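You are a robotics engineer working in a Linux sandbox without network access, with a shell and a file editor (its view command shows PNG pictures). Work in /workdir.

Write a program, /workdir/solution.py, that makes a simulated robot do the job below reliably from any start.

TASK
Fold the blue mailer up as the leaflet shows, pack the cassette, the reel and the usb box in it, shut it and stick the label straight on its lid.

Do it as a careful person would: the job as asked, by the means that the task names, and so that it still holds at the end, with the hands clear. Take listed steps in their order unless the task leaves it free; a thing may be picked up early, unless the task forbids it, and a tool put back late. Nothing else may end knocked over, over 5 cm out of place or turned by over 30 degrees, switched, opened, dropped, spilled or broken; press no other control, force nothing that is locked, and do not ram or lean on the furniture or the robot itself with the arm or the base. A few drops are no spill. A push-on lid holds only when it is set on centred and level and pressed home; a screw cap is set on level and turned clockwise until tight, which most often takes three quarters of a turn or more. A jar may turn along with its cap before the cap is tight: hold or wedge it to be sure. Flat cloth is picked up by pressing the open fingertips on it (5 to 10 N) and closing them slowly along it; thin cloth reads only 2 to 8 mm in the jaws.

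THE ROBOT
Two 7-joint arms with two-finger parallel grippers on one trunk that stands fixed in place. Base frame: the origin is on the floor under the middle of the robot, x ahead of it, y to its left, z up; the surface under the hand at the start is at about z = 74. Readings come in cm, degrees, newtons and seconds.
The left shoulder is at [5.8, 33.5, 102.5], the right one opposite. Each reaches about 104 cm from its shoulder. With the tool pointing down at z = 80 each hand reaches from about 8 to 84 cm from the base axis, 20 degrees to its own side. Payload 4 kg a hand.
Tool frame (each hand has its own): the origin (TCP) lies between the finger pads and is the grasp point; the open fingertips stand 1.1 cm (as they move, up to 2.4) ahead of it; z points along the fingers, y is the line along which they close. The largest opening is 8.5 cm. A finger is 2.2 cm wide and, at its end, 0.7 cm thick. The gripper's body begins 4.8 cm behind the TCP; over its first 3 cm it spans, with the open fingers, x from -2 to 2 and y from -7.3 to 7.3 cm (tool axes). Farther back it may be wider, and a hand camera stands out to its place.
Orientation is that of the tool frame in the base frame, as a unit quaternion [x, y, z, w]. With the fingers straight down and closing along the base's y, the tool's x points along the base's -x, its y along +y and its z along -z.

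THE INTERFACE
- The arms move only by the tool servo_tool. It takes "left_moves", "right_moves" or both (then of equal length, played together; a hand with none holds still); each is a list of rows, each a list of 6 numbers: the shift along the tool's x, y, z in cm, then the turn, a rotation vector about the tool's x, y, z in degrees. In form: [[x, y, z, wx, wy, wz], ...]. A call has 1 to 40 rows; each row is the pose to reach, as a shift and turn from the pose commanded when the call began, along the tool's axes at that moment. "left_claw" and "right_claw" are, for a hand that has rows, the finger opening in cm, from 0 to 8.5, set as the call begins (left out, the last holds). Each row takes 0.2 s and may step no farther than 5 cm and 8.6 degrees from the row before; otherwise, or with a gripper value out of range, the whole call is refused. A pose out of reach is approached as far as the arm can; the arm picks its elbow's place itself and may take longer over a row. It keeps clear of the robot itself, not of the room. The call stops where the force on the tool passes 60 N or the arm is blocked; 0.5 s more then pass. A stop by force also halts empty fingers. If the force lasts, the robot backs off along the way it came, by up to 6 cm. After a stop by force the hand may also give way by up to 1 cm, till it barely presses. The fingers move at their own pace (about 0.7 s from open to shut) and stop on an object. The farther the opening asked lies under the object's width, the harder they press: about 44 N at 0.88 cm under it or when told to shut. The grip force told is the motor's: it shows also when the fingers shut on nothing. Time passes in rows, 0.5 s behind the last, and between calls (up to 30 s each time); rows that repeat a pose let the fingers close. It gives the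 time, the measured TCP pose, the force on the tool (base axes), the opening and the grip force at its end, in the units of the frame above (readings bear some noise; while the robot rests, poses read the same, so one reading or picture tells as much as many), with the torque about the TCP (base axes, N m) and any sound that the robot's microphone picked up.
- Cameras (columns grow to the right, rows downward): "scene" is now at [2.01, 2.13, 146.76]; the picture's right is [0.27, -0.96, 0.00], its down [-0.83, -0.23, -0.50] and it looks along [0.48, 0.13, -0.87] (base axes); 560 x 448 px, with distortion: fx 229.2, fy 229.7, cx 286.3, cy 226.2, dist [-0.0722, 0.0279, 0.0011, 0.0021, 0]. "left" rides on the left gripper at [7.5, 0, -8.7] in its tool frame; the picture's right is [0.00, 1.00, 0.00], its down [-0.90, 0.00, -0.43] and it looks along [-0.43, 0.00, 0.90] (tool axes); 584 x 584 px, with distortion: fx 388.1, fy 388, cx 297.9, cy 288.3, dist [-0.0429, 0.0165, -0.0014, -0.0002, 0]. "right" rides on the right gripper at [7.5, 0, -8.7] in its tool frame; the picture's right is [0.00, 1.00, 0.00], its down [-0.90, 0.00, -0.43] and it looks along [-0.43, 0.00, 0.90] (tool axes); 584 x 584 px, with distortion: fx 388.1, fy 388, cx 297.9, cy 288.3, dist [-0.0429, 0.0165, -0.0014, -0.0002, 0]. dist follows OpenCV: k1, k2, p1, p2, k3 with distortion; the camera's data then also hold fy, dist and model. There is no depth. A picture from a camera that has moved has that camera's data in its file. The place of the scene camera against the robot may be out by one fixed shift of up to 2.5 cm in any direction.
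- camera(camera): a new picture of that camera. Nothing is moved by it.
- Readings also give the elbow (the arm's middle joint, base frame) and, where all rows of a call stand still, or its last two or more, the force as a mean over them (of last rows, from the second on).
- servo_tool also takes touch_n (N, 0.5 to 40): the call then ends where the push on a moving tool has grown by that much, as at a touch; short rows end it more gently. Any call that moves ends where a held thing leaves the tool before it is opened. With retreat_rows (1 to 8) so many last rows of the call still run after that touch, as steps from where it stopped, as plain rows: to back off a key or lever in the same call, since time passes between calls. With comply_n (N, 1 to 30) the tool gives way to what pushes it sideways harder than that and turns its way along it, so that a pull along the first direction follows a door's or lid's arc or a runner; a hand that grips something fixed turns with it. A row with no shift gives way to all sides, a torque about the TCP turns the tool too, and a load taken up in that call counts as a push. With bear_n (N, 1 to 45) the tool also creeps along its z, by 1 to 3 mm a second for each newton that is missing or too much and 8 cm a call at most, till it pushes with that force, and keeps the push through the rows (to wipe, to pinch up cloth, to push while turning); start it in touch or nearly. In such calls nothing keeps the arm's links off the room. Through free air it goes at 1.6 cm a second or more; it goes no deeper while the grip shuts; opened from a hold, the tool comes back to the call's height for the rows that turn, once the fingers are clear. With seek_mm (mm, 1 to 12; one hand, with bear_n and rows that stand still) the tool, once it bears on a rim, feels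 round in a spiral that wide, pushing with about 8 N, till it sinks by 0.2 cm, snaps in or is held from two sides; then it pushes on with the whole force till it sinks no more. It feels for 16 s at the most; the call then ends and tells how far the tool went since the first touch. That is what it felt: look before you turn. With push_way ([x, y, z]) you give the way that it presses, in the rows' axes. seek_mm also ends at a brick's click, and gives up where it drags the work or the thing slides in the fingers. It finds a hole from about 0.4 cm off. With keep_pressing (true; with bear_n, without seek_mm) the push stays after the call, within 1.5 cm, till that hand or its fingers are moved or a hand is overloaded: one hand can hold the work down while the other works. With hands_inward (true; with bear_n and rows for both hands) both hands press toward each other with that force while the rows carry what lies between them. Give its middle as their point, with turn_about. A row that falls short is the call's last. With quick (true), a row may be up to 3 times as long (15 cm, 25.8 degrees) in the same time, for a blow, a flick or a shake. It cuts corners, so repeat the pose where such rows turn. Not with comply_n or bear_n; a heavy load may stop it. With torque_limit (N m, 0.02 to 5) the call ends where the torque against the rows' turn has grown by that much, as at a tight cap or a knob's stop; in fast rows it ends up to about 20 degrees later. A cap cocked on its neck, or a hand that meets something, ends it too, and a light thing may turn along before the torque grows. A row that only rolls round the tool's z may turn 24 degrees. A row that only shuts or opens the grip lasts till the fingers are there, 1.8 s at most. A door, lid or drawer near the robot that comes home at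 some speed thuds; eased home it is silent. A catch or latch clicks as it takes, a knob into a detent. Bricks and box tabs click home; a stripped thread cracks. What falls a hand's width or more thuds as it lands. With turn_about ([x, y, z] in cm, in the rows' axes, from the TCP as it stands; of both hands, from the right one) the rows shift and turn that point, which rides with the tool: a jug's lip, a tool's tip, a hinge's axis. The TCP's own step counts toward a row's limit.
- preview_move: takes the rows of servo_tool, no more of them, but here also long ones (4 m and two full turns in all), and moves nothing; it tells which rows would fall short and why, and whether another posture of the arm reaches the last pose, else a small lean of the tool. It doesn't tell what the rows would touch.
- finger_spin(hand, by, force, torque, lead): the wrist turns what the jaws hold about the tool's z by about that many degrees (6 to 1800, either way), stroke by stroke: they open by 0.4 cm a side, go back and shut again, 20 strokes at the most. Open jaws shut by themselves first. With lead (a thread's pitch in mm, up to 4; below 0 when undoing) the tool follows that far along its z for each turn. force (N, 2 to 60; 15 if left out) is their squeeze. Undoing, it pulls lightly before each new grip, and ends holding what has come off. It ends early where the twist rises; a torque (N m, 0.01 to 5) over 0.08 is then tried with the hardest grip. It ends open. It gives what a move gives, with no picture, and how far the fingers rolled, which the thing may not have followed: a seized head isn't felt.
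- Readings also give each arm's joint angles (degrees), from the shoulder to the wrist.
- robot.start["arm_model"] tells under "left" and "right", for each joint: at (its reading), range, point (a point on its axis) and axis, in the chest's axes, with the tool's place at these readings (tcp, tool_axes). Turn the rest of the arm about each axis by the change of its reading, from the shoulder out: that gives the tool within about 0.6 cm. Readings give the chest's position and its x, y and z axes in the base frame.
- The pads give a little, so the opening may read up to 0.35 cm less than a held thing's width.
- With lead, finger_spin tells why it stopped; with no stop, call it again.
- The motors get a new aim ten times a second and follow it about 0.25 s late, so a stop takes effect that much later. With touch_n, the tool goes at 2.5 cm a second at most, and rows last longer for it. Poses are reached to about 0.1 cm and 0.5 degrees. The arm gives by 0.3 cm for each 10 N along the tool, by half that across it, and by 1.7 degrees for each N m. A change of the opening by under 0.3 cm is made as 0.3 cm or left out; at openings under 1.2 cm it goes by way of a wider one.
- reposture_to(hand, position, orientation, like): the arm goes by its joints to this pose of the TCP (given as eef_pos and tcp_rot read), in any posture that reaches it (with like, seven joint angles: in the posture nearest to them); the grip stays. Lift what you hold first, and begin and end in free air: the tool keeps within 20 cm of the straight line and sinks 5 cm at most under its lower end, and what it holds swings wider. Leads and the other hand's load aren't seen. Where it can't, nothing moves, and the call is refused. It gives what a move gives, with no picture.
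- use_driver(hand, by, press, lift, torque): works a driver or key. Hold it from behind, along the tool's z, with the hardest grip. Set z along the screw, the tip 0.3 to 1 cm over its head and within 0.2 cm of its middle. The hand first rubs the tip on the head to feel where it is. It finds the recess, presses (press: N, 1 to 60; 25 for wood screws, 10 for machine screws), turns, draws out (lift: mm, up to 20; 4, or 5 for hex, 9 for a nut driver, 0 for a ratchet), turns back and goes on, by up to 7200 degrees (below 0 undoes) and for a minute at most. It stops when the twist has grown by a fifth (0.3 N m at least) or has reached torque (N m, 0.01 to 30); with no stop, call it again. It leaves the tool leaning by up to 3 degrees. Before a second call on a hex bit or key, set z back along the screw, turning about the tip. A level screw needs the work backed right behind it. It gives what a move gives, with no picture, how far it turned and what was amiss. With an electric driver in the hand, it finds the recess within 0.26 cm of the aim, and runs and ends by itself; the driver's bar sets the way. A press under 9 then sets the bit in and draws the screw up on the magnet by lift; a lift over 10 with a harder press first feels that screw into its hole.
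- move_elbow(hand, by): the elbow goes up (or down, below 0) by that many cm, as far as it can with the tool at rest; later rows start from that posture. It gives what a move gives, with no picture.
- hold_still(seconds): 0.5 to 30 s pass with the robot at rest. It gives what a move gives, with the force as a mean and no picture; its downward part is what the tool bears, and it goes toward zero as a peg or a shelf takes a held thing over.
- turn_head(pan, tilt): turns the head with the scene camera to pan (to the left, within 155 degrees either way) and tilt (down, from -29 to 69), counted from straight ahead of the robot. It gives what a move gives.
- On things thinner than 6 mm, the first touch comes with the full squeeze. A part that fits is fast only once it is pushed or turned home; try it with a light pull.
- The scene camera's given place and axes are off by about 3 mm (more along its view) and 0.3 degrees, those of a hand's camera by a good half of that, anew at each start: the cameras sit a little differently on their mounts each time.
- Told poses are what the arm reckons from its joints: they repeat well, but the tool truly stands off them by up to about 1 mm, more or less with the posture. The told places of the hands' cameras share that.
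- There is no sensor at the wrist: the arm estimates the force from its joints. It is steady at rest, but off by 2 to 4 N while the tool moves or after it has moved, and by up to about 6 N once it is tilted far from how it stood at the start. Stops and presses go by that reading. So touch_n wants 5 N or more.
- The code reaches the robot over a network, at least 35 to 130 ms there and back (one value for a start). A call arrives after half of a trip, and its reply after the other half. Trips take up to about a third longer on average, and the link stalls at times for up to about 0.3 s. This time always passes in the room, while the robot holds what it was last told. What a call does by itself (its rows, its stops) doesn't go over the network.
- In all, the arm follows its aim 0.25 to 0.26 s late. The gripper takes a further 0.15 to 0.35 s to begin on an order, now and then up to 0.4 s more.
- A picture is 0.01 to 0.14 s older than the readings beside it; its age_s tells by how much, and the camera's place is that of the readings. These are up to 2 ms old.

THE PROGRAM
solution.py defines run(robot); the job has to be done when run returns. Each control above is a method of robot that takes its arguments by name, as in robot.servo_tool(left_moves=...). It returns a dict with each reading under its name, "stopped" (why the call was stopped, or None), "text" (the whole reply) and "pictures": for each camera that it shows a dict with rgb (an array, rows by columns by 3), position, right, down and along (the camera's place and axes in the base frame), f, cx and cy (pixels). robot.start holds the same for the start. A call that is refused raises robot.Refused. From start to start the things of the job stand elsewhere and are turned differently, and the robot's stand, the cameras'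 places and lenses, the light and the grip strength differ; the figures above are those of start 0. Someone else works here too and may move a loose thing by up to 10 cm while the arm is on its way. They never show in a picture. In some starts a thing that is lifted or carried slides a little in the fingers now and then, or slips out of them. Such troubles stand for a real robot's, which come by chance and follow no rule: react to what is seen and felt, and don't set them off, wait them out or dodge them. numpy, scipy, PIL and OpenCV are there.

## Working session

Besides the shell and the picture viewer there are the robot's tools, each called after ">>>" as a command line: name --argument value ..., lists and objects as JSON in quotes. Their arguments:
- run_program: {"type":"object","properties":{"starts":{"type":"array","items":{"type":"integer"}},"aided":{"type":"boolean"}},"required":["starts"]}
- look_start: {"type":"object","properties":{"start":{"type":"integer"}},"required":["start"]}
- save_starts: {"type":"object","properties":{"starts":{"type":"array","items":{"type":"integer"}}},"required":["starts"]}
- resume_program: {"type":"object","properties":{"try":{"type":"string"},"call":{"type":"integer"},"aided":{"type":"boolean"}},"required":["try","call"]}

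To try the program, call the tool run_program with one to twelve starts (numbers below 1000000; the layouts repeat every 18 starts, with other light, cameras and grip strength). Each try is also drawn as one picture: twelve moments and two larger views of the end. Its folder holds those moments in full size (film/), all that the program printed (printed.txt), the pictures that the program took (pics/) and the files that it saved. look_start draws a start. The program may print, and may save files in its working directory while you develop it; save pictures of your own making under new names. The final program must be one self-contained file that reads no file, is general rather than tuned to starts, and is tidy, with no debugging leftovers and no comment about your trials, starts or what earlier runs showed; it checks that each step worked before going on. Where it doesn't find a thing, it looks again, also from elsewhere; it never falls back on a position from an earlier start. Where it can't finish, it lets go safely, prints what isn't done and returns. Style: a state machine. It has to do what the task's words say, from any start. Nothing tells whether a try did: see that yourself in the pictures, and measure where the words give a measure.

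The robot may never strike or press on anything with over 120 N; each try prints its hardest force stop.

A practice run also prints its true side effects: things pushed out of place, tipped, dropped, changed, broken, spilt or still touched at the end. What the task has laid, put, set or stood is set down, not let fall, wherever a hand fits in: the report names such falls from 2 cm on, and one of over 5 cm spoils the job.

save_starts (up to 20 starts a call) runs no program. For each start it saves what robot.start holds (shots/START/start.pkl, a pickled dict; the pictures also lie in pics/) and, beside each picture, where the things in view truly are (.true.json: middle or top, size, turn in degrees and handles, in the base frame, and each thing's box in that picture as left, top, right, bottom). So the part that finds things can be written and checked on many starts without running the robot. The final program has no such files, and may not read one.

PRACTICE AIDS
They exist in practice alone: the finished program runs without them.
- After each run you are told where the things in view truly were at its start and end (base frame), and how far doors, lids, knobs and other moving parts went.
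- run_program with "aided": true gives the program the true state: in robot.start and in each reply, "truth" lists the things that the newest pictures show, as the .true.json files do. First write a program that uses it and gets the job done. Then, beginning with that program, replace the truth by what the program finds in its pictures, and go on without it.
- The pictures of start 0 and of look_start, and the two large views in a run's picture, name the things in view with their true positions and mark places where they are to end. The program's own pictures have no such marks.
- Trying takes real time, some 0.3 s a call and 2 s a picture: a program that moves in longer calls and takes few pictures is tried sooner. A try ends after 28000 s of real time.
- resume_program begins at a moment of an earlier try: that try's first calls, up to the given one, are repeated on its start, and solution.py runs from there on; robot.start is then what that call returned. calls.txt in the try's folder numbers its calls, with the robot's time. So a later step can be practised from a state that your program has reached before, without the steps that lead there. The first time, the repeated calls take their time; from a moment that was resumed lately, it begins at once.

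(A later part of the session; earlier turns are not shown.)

View /workdir/pics/s.png

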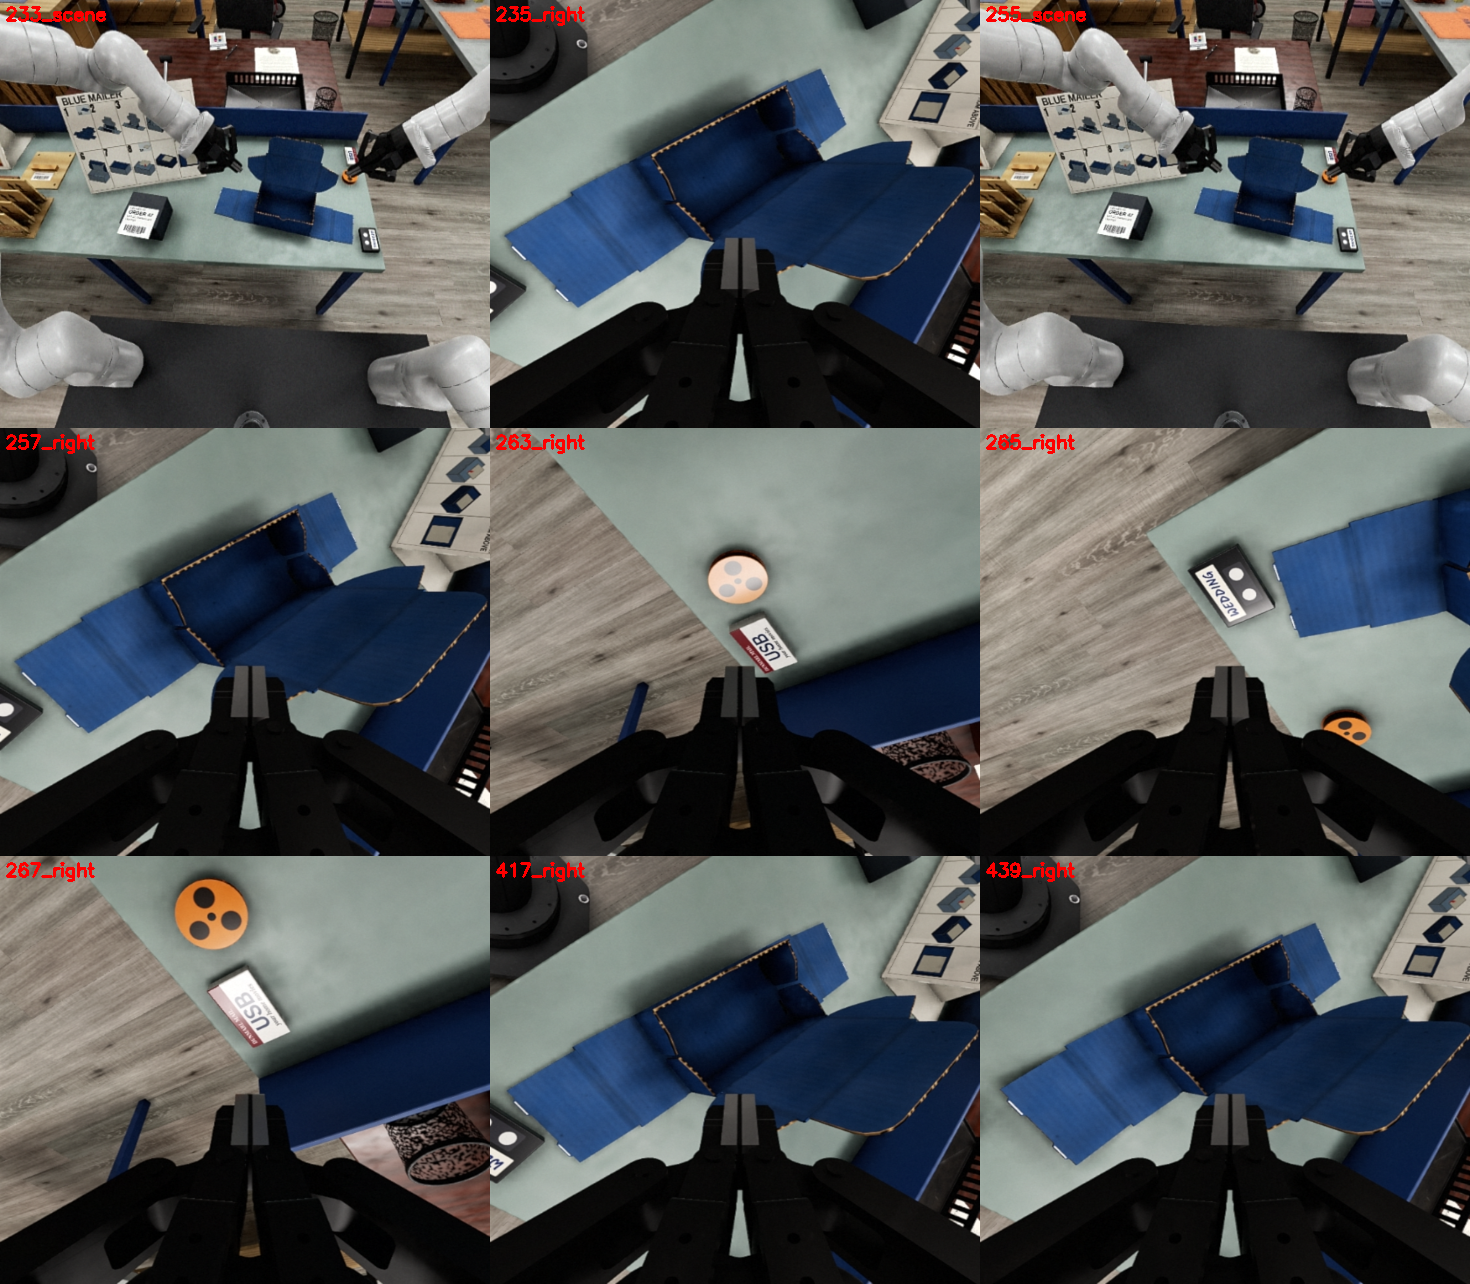

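```bash
cd /workdir; md5sum solution.py; wc -l src/*.py; cat src/a_base.py src/b_hands.py
```

```text
89c5fd11f5d62118be61b2f478d50c21  solution.py
   142 src/a_base.py
   158 src/b_hands.py
    93 src/c_mailer.py
   242 src/d_sight.py
   180 src/e_table.py
   184 src/f_plan.py
   113 src/fake.py
    75 src/fake2.py
   246 src/g_body.py
   624 src/h_job.py
    13 src/p1.py
     7 src/sub.py
    45 src/x_dev.py
   105 src/x_hook.py
     2 src/x_opt.py
  2229 total
"""Folds the blue mailer, packs the cassette, the reel and the usb box, shuts it and sticks the label on its lid.

The states are the methods of Job, in the order in which they follow each other; run() steps through them.
Lengths are in cm, angles in degrees, forces in N. A pose is a position and a matrix of tool axes, in the base frame.
"""
import math
import re
from collections import Counter
from contextlib import suppress

import numpy as np
import cv2
from scipy.spatial.transform import Rotation as Rot

TABLE = 74.0
SIDE = {'left': -1, 'right': 1}
CAM_AT = np.array([7.5, 0, -8.7])
CAM_AXES = np.array([[0, 1, 0], [-0.9023, 0, -0.4311], [-0.4311, 0, 0.9023]]).T
UP = np.array([0, 0, 1.0])
JOINT_STIFFNESS = np.array([115e3] * 4 + [60e3] * 3)
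TOOL_GIVE = np.diag([0.015, 0.015, 0.03])


class Failed(Exception):
    """A step that did not work."""


def vec(*v):
    return np.array(v, float)


def unit(v):
    v = np.asarray(v, float)
    return v / np.linalg.norm(v)


def wrap(a, about=0.0, period=360.0):
    return (a - about + period / 2) % period - period / 2 + about


def turn(axis, deg):
    return cv2.Rodrigues(np.asarray(axis, float) * math.radians(deg))[0]


def heading(deg):
    return vec(math.cos(math.radians(deg)), math.sin(math.radians(deg)), 0)


def tool(lean_x, lean_y, camera):
    """Tool axes: the wrist leans toward +x and +y by these degrees, the camera stands at that heading."""
    return turn((-lean_y, lean_x, 0), 1) @ turn(UP, camera) @ np.diag([1.0, -1, -1])


def facing(way, camera):
    """Tool axes with the fingers along this way and the camera on that side."""
    z = unit(way)
    x = unit(camera - (camera @ z) * z)
    return np.array([x, np.cross(z, x), z]).T


def untool(R, hand):
    """The arguments of tool() for these axes, with the heading in the range that this wrist can turn through."""
    up = -R[:, 2]
    size = math.hypot(up[0], up[1])
    lean = up[:2] / max(size, 1e-9) * math.degrees(math.atan2(size, up[2]))
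    x = turn((-lean[1], lean[0], 0), -1) @ R[:, 0]
    return vec(*lean, wrap(math.degrees(math.atan2(x[1], x[0])), 60 * SIDE[hand]))


def tip_length(opening):
    """How far the fingertips stand ahead of the TCP."""
    return math.sqrt(5.715 ** 2 - (opening / 2 - 0.53) ** 2) - 3.3


def corner(R, way, opening=0.0):
    """The point of the fingertips, in tool axes, that lies farthest along a direction."""
    d = np.clip(8 * R.T @ way, -1, 1)
    return vec(1.1 * d[0], (opening / 2 + 0.7) * d[1], tip_length(opening))


def ramp(x, xs, ys):
    return float(np.interp(x, xs, ys))


def other(hand):
    return 'left' if hand == 'right' else 'right'


def gripper_balls(pose, opening):
    """Balls (x, y, z, radius) that cover a gripper with its camera, some 0.6 cm too large."""
    w = opening / 2
    finger = (w + 0.4, 1.4, 1.4), (w + 0.5, -0.3, 1.6), (w + 1.3, -2.4, 2.2), (w / 2 + 2.8, -4.6, 2.6), (3.8 + 0.28 * w, -7.4, 3)
    shape = np.array([(0, s * y, z, r) for s in (-1, 1) for y, z, r in finger] + [(0, 0, z, 4.8) for z in range(-9, -30, -4)]
                     + [(8.3, 0, -9.7, 2.8), (5, 2, -15, 4), (5, -2, -15, 4)])
    return np.c_[shape[:, :3] @ pose[1].T + pose[0], shape[:, 3]]


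def arm_span(hand, pose):
    """From the wrist's centre to the shoulder, with the tool at this pose."""
    return vec(5.8, -33.5 * SIDE[hand], 102.5) - pose[0] + 31 * pose[1][:, 2]


def twist(hand, span, camera):
    """How far the camera's heading lies from the way that the arm points, toward the end of the wrist's range at 180."""
    return SIDE[hand] * (camera - np.degrees(np.arctan2(-span[1], -span[0])))


def steepness(span):
    """How steeply the upper arm has to rise, with the elbow up. Near upright the shoulder's joints wind up."""
    size = np.linalg.norm(span)
    return math.degrees(math.acos(min(1, (size ** 2 + 778) / (84 * size))) - math.asin(span[2] / size))


def in_reach(hand, pose):
    """The pose, leaning about its fingertips by as little as the arm needs to get there."""
    p, R = pose
    tip = p + 2 * R[:, 2]
    for _ in range(120):
        span = arm_span(hand, (p, R))
        size = np.linalg.norm(span)
        if 25.5 < size < 72.2 and steepness(span) < 80:
            break
        R = turn(unit(np.cross(span, R[:, 2])), math.copysign(0.3, size - 65)) @ R
        p = tip - 2 * R[:, 2]
    return p, R


def viewing(hand, target, distance, lean, camera):
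    """A pose in reach in which the hand's camera has the target in the part of its picture that the fingers leave free."""
    lean, camera = vec(*lean), wrap(camera, 60 * SIDE[hand])
    for _ in range(80):
        R = tool(*lean, camera)
        p = target - R @ (CAM_AT + distance * vec(-0.26, 0, 0.966))
        span = arm_span(hand, (p, R))
        size = np.linalg.norm(span)
        if not 30 < size < 69 or steepness(span) > 76:
            lean += unit(span[:2]) * np.sign(size - 65)
        elif twist(hand, span, camera) > 165:
            camera -= 2 * SIDE[hand]
        else:
            break
    return p, R


class Hands:
    """Moves the arms along poses (position, axes) given in the base frame."""

    def __init__(self, robot):
        self.robot = robot
        self.last = dict(robot.start)
        self.aim = {h: self.pose(h) for h in SIDE}
        self.claw = {h: self.opening(h) for h in SIDE}
        self.carrying, self.heard = False, ''

    def pose(self, hand):
        return vec(*self.last[hand + '_eef_pos']), Rot.from_quat(self.last[hand + '_tcp_rot']).as_matrix()

    def force(self, hand):
        return vec(*self.last[hand + '_wrist_force'])

    def opening(self, hand):
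        return self.last[hand + '_gripper_width']

    def grips(self, hand):
        """Whether something keeps the fingers from closing as far as they were told."""
        return self.opening(hand) > self.claw[hand] + 0.15

    def lag(self, hand):
        return self.pose(hand)[0] - self.aim[hand][0]

    def softness(self, hand):
        """The matrix that takes a force on the fingertips to how far they give."""
        model = self.robot.start['arm_model'][hand]
        R, t, points, axes = np.eye(3), np.zeros(3), [], []
        for now, then, point, axis in zip(self.last[hand + '_joint angles'], model['at'], model['point'], model['axis']):
            points.append(R @ point + t)
            axes.append(R @ axis)
            E = turn(unit(axis), now - then)
            R, t = R @ E, t + R @ (point - E @ point)
        J = np.cross(axes, R @ model['tcp'] + t - np.array(points)).T
        axes = self.aim[hand][1]
        return J @ np.diag(1 / JOINT_STIFFNESS) @ J.T + axes @ TOOL_GIVE @ axes.T

    def load(self, hand):
        """The force on the tool, told from how far it stands off its aim."""
        return np.linalg.solve(self.softness(hand), self.lag(hand))

    def pushing(self, hand, pose, force):
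        """The aim that makes the tool, stopped at this pose, push with this force."""
        return pose[0] + self.softness(hand) @ force, pose[1]

    def rows(self, hand, poses, step):
        """Steps through the poses, turning by lean and heading so that the wrist keeps within its range."""
        out = [self.aim[hand]]
        for p1, R1 in poses:
            (p0, R0), n = out[-1], 1
            a0, a1 = untool(R0, hand), untool(R1, hand)
            while True:
                leg = out[-1:] + [in_reach(hand, (p0 + (p1 - p0) * k / n, tool(*(a0 + (a1 - a0) * k / n)))) for k in range(1, n + 1)]
                worst = max(max(np.linalg.norm(q - p) / min(step, 4.8), np.linalg.norm(cv2.Rodrigues(R.T @ S)[0]) / 0.14) for (p, R), (q, S) in zip(leg, leg[1:]))
                if worst < 1.001 and n >= abs(a1[2] - a0[2]) / 8 or n > 150:
                    break
                n = max(n + 1, math.ceil(n * min(worst, 3) - 0.01))
            out += leg[1:]
        return out[1:]

    def move(self, paths, claws=None, step=4.0, rest=0, retry=True, **how):
        """Runs each hand through its poses; returns why it stopped early, or None."""
        rows = {h: self.rows(h, poses, step) for h, poses in paths.items()}
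        n = max(map(len, rows.values())) + rest
        rows = {h: r + r[-1:] * (n - len(r)) for h, r in rows.items()}
        claws = {h: float(w) for h, w in (claws or {}).items() if w is not None}
        self.claw.update(claws)
        while n:
            size = min(n, 40)
            for h, r in rows.items():
                for k in range(1, size):
                    if np.trace(self.aim[h][1].T @ r[k][1]) < -0.8:
                        size = k
                        break
            args = {}
            for h, r in rows.items():
                p0, R0 = self.aim[h]
                args[h + '_moves'] = [[*map(float, R0.T @ (p - p0)), *map(float, Rot.from_matrix(R0.T @ R).as_rotvec(degrees=True))]
                                      for p, R in r[:size]]
            self.last.update(self.robot.servo_tool(**args, **{h + '_claw': w for h, w in claws.items()}, **how))
            self.heard += ' '.join(re.findall('heard.*', self.last['text']))
            why = self.last['stopped'] or ('out of reach' if 'out of reach' in self.last['text'] else None)
            if why:
                slid = not self.carrying and re.search(r'row (\d+).*held thing left', why)
                cramped = retry and re.search(r"row (\d+): the arm would meet the robot's body", self.last['text'])
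                for h in rows if cramped else ():
                    self.last.update(self.robot.move_elbow(hand=h, by=20))
                aims, self.aim = self.aim, {h: self.pose(h) for h in SIDE}
                if not (slid or cramped):
                    return why
                left = {h: rows[h][int((slid or cramped)[1]) - 1:] if h in rows else [aims[h]] for h in SIDE}
                return self.move(left, step=step, retry=not cramped, **how)
            for h in rows:
                self.aim[h], rows[h] = rows[h][size - 1], rows[h][size:]
            n, claws = n - size, {}
        return None

    def go(self, hand, *poses, claw=None, **how):
        why = self.move({hand: poses}, {hand: claw}, **how)
        if why:
            raise Failed(f'the {hand} hand was stopped: {why}')

    def both(self, left, right, claws=(None, None), **how):
        why = self.move({'left': left, 'right': right}, dict(zip(SIDE, claws)), **how)
        if why:
            raise Failed(f'the hands were stopped: {why}')

    def press(self, hand, pose, way, force):
        """Pushes on what the fingertips meet at about this pose, feeding on till the force is there. Returns where they stand."""
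        p, R = self.pushing(hand, pose, force * way)
        for _ in range(4):
            self.go(hand, (p, R), step=0.7, rest=1)
            short = force + self.load(hand) @ way
            if short < 2:
                break
            p, R = self.pushing(hand, (p, R), (short + 1) * way)
        return self.pose(hand)[0]

    def settle(self):
        """With the hands at rest in free air: takes them to be aimed where they stand."""
        self.aim = {h: self.pose(h) if np.linalg.norm(self.lag(h)) > 0.25 else self.aim[h] for h in SIDE}

    def wound(self, hand):
        shoulder, lift = self.last[hand + '_joint angles'][:2]
        return abs(shoulder) > 110 or lift < -15

    def raised(self, hand, height):
        """The present aim, moved straight up to at least this height over the table."""
        p, R = self.aim[hand]
        return vec(p[0], p[1], max(p[2], TABLE + height)), R

    def reposture(self, hand, pose, joints):
        """Takes the arm to a pose, by its joints if they stand far from these and there is such a way."""
        if abs(vec(*self.last[hand + '_joint angles']) - joints).max() > 60:
            with suppress(self.robot.Refused):
                self.last.update(self.robot.reposture_to(hand=hand, position=pose[0].tolist(), orientation=Rot.from_matrix(pose[1]).as_quat().tolist(), like=joints))
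                self.aim[hand] = self.pose(hand)
        self.go(hand, pose)

    def turn_head(self, pan):
        self.last.update(self.robot.turn_head(pan=pan, tilt=58))

    def wait(self, seconds):
        self.last.update(self.robot.hold_still(seconds=seconds))

    def balls(self, hand):
        """Balls (x, y, z, radius) that cover the gripper and the arm."""
        p, R = self.pose(hand)
        arm = np.linspace(p - 31 * R[:, 2], vec(*self.last[hand + '_elbow']), 9)
        return np.vstack([gripper_balls((p, R), self.opening(hand)), np.c_[arm, np.full(9, 7.0)]])

    def picture(self, camera):
        self.last.update(self.robot.camera(camera=camera))
        return self.last['pictures'][camera]
```

```bash
cd /workdir; cat src/g_body.py
```

```text
HOME = {hand: (vec(46, -35 * s, TABLE + 30), tool(0, 0, 130 * s)) for hand, s in SIDE.items()}
HOME_JOINTS = [-10, 15, -15, 88, 4, 77, 130]
PACKING = {'usb box': (-2.2, 0), 'cassette': (1.8, 0), 'reel': (1.6, 1)}


class Worker:
    """What the robot knows of the work, and the looks and small moves that the steps share."""

    def __init__(self, robot):
        self.hands = Hands(robot)
        self.trims = {camera: np.zeros(7) for camera in TRIM_SPREAD}
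        self.mailer = self.table = self.places = self.scene = self.held = self.lifted = self.skew = None
        self.items, self.parked, self.packed = {}, {}, []
        self.expected, self.fixed, self.laid = {}, set(), False

    def view(self, camera):
        b = self.hands
        return View(camera, b.picture(camera), np.vstack([b.balls(hand) for hand in SIDE if hand != camera]), self.trims)

    def go_home(self):
        b = self.hands
        b.both(*[[b.raised(hand, 24)] for hand in SIDE], (0, 0))
        for hand in SIDE:
            b.reposture(hand, HOME[hand], HOME_JOINTS)
        b.settle()

    def look(self):
        """Both hands stand back, and the mailer is found again, with the folds that the step was expected to change."""
        b, M = self.hands, self.mailer
        if any(map(b.wound, SIDE)):
            self.go_home()
        flat = M.folded(self.expected).folds['back'] < 45
        poses = [viewing(hand, M.point(0, 5 * flat, 4), 36, (-4, -38 * s), 142 * s) for hand, s in SIDE.items()]
        b.both([poses[0]], [poses[1]], (0, 0), rest=1)
        b.settle()
        self.mailer = find_mailer([self.view(camera) for camera in self.trims], M, self.expected, self.fixed).folded({'base': 0})
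        self.expected = {}

    def peer(self, top, cameras):
        """The right hand's view of a place, from the first of these headings at which the box is not in the way."""
        b, solids = self.hands, self.solids(None)
        poses = [viewing('right', top, distance, (-11, lean), camera) for distance in (30, 38) for lean in (5, -12) for camera in cameras]
        p, R = min(poses, key=lambda pose: hidden(self.mailer, pose[0] + pose[1] @ CAM_AT, top) + max(0, 2 - clearance(pose, 0, solids)))
        b.go('right', b.raised('right', 28), (vec(*p[:2], max(p[2], TABLE + 28)), R), (p, R), rest=1)
        return self.view('right')

    def with_scene(self, view, top):
        return [view] if hidden(self.mailer, self.scene.eye, top) else [self.scene, view]

    def find_items(self):
        """Looks for the items that are not yet packed: from the head, then at each spot from the right hand.
        If in doubt it looks again from elsewhere, more widely, and behind the box too."""
        b, M, wanted, fits = self.hands, self.mailer, [name for name in ITEMS if name not in self.packed], []
        tops = lambda view, least: [spot + (view.eye - spot) * (1, 1, 0) / 80 + ITEM_HEIGHT * UP for spot in self.table.spots(view, M, least)]
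        sure = lambda: [middle for middle, _, score in best_fits(fits).values() if score > SURE]

        def search(spots, cameras, offsets):
            for top in spots + [middle for middle, _ in self.items.values()]:
                if len(sure()) < len(wanted) and all(np.linalg.norm(top - middle) > 3.5 for middle in sure()):
                    view = self.peer(top, cameras)
                    fits.extend((name, *fit_item(self.with_scene(view, near), name, near, 3)) for near in top + offsets for name in wanted)
            b.go('right', b.raised('right', 28))
        self.go_home()
        self.scene = self.view('scene')
        search(tops(self.scene, 0.4), (150, 110, 60, 10), np.zeros((1, 3)))
        if len(sure()) < len(wanted):
            self.go_home()
            b.turn_head(-22)
            spots = tops(self.view('scene'), 0.2)
            b.turn_head(3)
            spots += [M.point(x, y, ITEM_HEIGHT) for x in (2, 13) for y in (16, 26) if M.folds['back'] > 45]
            search(spots, (90, 40, -10, 130), 4.5 * vec((0, 0, 0), (-1, -1, 0), (-1, 1, 0), (1, -1, 0), (1, 1, 0)))
        self.items = {name: fit[:2] for name, fit in best_fits(fits).items()}

    def in_box(self, name):
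        """Whether the right hand's camera, from above, sees the item in the tray: by its looks, or by the floor that it covers."""
        b, M = self.hands, self.mailer
        pose = viewing('right', M.point(0, 0), 30, (-14, 0), 180)
        b.go('right', b.raised('right', 28), self.beside(pose, 24), pose, rest=1)
        view = self.view('right')
        b.go('right', self.beside(pose, 24))
        floor = M.point(0, 0.35, 2) + points_in(rectangle(17, 9.6)) @ M.frame()[0].T
        extra = (view.plan(view.blue, floor) < 0.3).sum() - sum(len(points_in(ITEMS[n])) * 1.5 for n in self.packed)
        return extra > 400 or max(fit_item([view], name, M.point(x, 0, CARD + k * ITEM_HEIGHT), 3)[2] for x in (-3, 3) for k in (1, 2)) > SEEN

    def solids(self, but, box=None):
        """What the right hand has to miss when it takes an item: now, or with the box standing so."""
        M = box or self.mailer
        solids = [(vec(self.table.far + 5, 0, TABLE), 0, vec(5, 200, 11.5))]
        solids += [(middle, yaw, vec(*ITEMS[name].max(0), 0)) for name, (middle, yaw) in self.items.items() if name != but]
        if box or M.folds['back'] > 45:
            solids += [(M.point(0, 0), M.yaw, vec(9.5, 5.8, 6.7)), (M.point(0, 7, 12), M.yaw, vec(13.8, 1.5, 5.5)), (M.point(0, 8, 20), M.yaw, vec(8, 1.5, 3.5))]
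        return solids

    def beside(self, pose, height):
        """A pose at this height from which the right hand passes the standing box and the fence."""
        M, (p, R) = self.mailer, pose
        x, y, _ = (p - M.point(0, 0)) @ M.frame()[0]
        p = M.point(max(x, 23), y) if M.folds['back'] > 45 else p
        p = vec(min(p[0], self.table.far - 11), p[1], TABLE + height + 2.4)
        return p, turn(UP, min(0, 160 - twist('right', arm_span('right', (p, R)), untool(R, 'right')[2]))) @ R

    def hover(self, pose, claw):
        b, (p, R) = self.hands, pose
        b.go('right', self.beside(b.aim['right'], 20), self.beside(pose, 20), (p - 12 * R[:, 2], R), claw=claw, rest=1)

    def drag(self, name):
        """Draws an item by its top to where the fingers get round it."""
        b = self.hands
        (p, R), shift = drag_plan(name, *self.items[name], self.table, self.solids(name))
        self.hover((p, R), 0)
        b.go('right', (p - 1.5 * R[:, 2], R), touch_n=12)
        b.go('right', (p, R), *[b.pushing('right', (p + k * shift, R), -8 * UP) for k in (0, 0, 1, 1)], step=1)

    def take(self, name):
        """Checks that the item still lies where it did, and grips it. Returns the grasp's pitch and extra height."""
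        b, width = self.hands, item_width(name)
        for looked in False, True:
            middle, yaw = self.items[name]
            grasp = best_grasp(name, middle, yaw, self.solids(name))
            if not grasp:
                self.drag(name)
                raise Failed(f'the {name} had to be drawn clear first')
            p, R = holding(middle, *grasp, name)
            if not looked:
                self.hover((p, R), width + 1.8)
                middle, yaw, score = fit_item(self.with_scene(self.view('right'), middle), name, middle, 0.9)
                if score < 0.3:
                    raise Failed(f'the {name} is no longer where it was')
                self.items[name] = middle, yaw
        b.go('right', (p - 10 * R[:, 2], R), (p - 3 * R[:, 2], R))
        b.go('right', (p, R), touch_n=12, step=1, rest=1)
        b.go('right', (p, R), claw=width - 0.5, rest=6)
        if not b.grips('right') or b.opening('right') > width + 0.45:
            raise Failed(f'the fingers did not get the {name}')
        self.held, self.lifted, b.carrying = (name, (p, R)), name, True
        return grasp[1], 3 * abs(R[2, 1])

    def set_down(self, pose, slack=100.0):
        """Lowers the held item to this pose, or till it bears on something no higher than the slack, and opens the fingers."""
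        b, name = self.hands, self.held[0]
        b.move({'right': [pose]}, touch_n=10, step=0.7, rest=1)
        if not b.grips('right'):
            raise Failed(f'the {name} slipped out of the fingers')
        if b.aim['right'][0][2] - pose[0][2] > slack:
            raise Failed(f'the {name} met something on its way down')
        self.held, b.carrying = None, False
        b.go('right', b.aim['right'], claw=item_width(name) + 0.8, rest=4)

    def hold(self, hand, x, y, R, force=22, brace=(0, 0), via=()):
        """Presses the shut fingers on the card at this place of the mailer's frame."""
        b, M = self.hands, self.mailer
        on = M.tip_at(x, y, CARD, R)
        b.go(hand, *via, M.tip_at(x, y, 0.9, R), on, b.pushing(hand, on, -force / 2 * UP), b.pushing(hand, on, M.way(*brace, -force)), rest=1)

    def hold_tray(self, hand):
        M, s = self.mailer, SIDE[hand]
        R = M.tool(13 * s, -1, -90 - 45 * s)
        self.hold(hand, 2.8 * s, 0.3, R, via=[M.tip_at(5 * s, -3, 15, R), M.tip_at(3 * s, -0.7, 9, R), M.tip_at(2.8 * s, 0.1, 4, R)])

    def let_go(self, hand, *via):
        p, R = self.hands.pose(hand)
        self.hands.go(hand, (p, R), (p + 1.5 * UP, R), *via)

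    def leave_tray(self, hand):
        M, s, R = self.mailer, SIDE[hand], self.hands.aim[hand][1]
        self.let_go(hand, M.tip_at(3 * s, -0.7, 9, R), M.tip_at(6 * s, -3, 14, R), M.tip_at(14 * s, -4, 16, R))

    def floor(self, hand):
        """How much higher than reckoned the upright fingers, which press lightly, have met the table."""
        b = self.hands
        return float(np.clip(b.pose(hand)[0][2] - tip_length(0) - TABLE, -0.15, 0.15)) if b.load(hand)[2] > 2 else 0.0

    def pry(self, hand, edge, inward, force, angles):
        """Pushes the fingertips against a card's edge on the table and lifts it by friction along edge(angle)."""
        b = self.hands
        p, R = edge(0)
        b.go(hand, (p - 1.5 * inward + 1.5 * UP, R), (p - inward + 0.3 * UP, R), (p - inward - 0.22 * UP, R), touch_n=18, rest=2)
        base = (self.floor(hand) - 0.05) * UP
        at = b.press(hand, b.pushing(hand, (p + base, R), -3 * UP), inward, force)
        shift = (at - p) * (1, 1, 0) + base + b.softness(hand) @ (force * inward)
        b.go(hand, *[(edge(a)[0] + shift + min(a / 60, 0.12) * inward, R) for a in angles], rest=4)

    def wall_grip(self, hand, mailer, height=3.2):
        R = mailer.tool(0, -14)
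        return mailer.point(8.98 * SIDE[hand], -2.4, height) - R[:, 2] * tip_length(1), R

    def grip_wall(self, hand):
        b, M = self.hands, self.mailer
        p, R = self.wall_grip(hand, M, 9)
        b.go(hand, (p + M.way(6 * SIDE[hand], -3, 3), R), (p, R), self.wall_grip(hand, M), claw=3.2, rest=1)
        b.go(hand, b.aim[hand], claw=0.3, rest=5)
        if not 0.5 < b.opening(hand) < 1.6:
            raise Failed(f'the {hand} hand did not get the side wall')

    def leave_wall(self, hand):
        b = self.hands
        p, R = b.aim[hand]
        b.go(hand, (p, R), claw=3, rest=2)
        b.go(hand, (p - 6 * R[:, 2], R), (p - 6 * R[:, 2] + self.mailer.way(10 * SIDE[hand], -2, 4), R))

    def off_place(self, goal, slack):
        M = self.mailer
        return max(abs(M.x - goal.x), abs(M.y - goal.y), abs(wrap(M.yaw - goal.yaw)) / 4) > slack

    def shift(self, hand, goal):
        """Takes the tray to the goal by a finished side wall."""
        b = self.hands
        self.grip_wall(hand)
        b.go(hand, self.wall_grip(hand, goal, 3.25), step=1.5, rest=1)
        self.mailer = goal
        self.leave_wall(hand)
        self.look()

    def push_back(self, goal):
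        """Pushes the box square to the goal, with the open fingers on its front wall."""
        at = lambda M, y, z: M.tip_at(0, y, z, M.tool(0, -10), 8)
        M = self.mailer
        self.hands.go('right', at(M, -12, 14), at(M, -9, 9), at(M, -8, 2), claw=8)
        self.hands.go('right', at(goal, -6.9, 2), at(goal, -9, 2), at(goal, -11, 14), step=1.2)
        self.mailer = goal
        self.look()

    def back_off(self):
        """After a trouble: puts a held item back, frees both hands and lifts them clear."""
        b = self.hands
        b.aim = {hand: b.pose(hand) for hand in SIDE}
        if self.held and b.grips('right'):
            (p, R), now = self.held[1], b.raised('right', 12)
            b.move({'right': [now, self.beside(now, 9.6), self.beside((p, R), 4), (p + 3.5 * UP, R)]}, step=3)
            self.set_down((p - UP, R))
        self.held, b.carrying = None, False
        order = sorted(SIDE, key=lambda hand: b.force(hand)[2])
        for hand in order:
            if b.grips(hand):
                b.move({hand: [b.aim[hand]]}, {hand: min(8.5, b.opening(hand) + 1.5)}, rest=4)
            p, R = b.aim[hand]
            if p[2] < TABLE + 22:
                b.move({hand: [(p - 7 * R[:, 2], R)]}, step=2)
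        for hand in 2 * order:
            p, R = b.raised(hand, 26)
            b.move({hand: [(p, R)]})
            p, R = b.aim[hand]
            b.move({hand: [(vec(max(p[0], 42), -SIDE[hand] * max(-SIDE[hand] * p[1], 12), p[2]), R)]}, touch_n=15)
```

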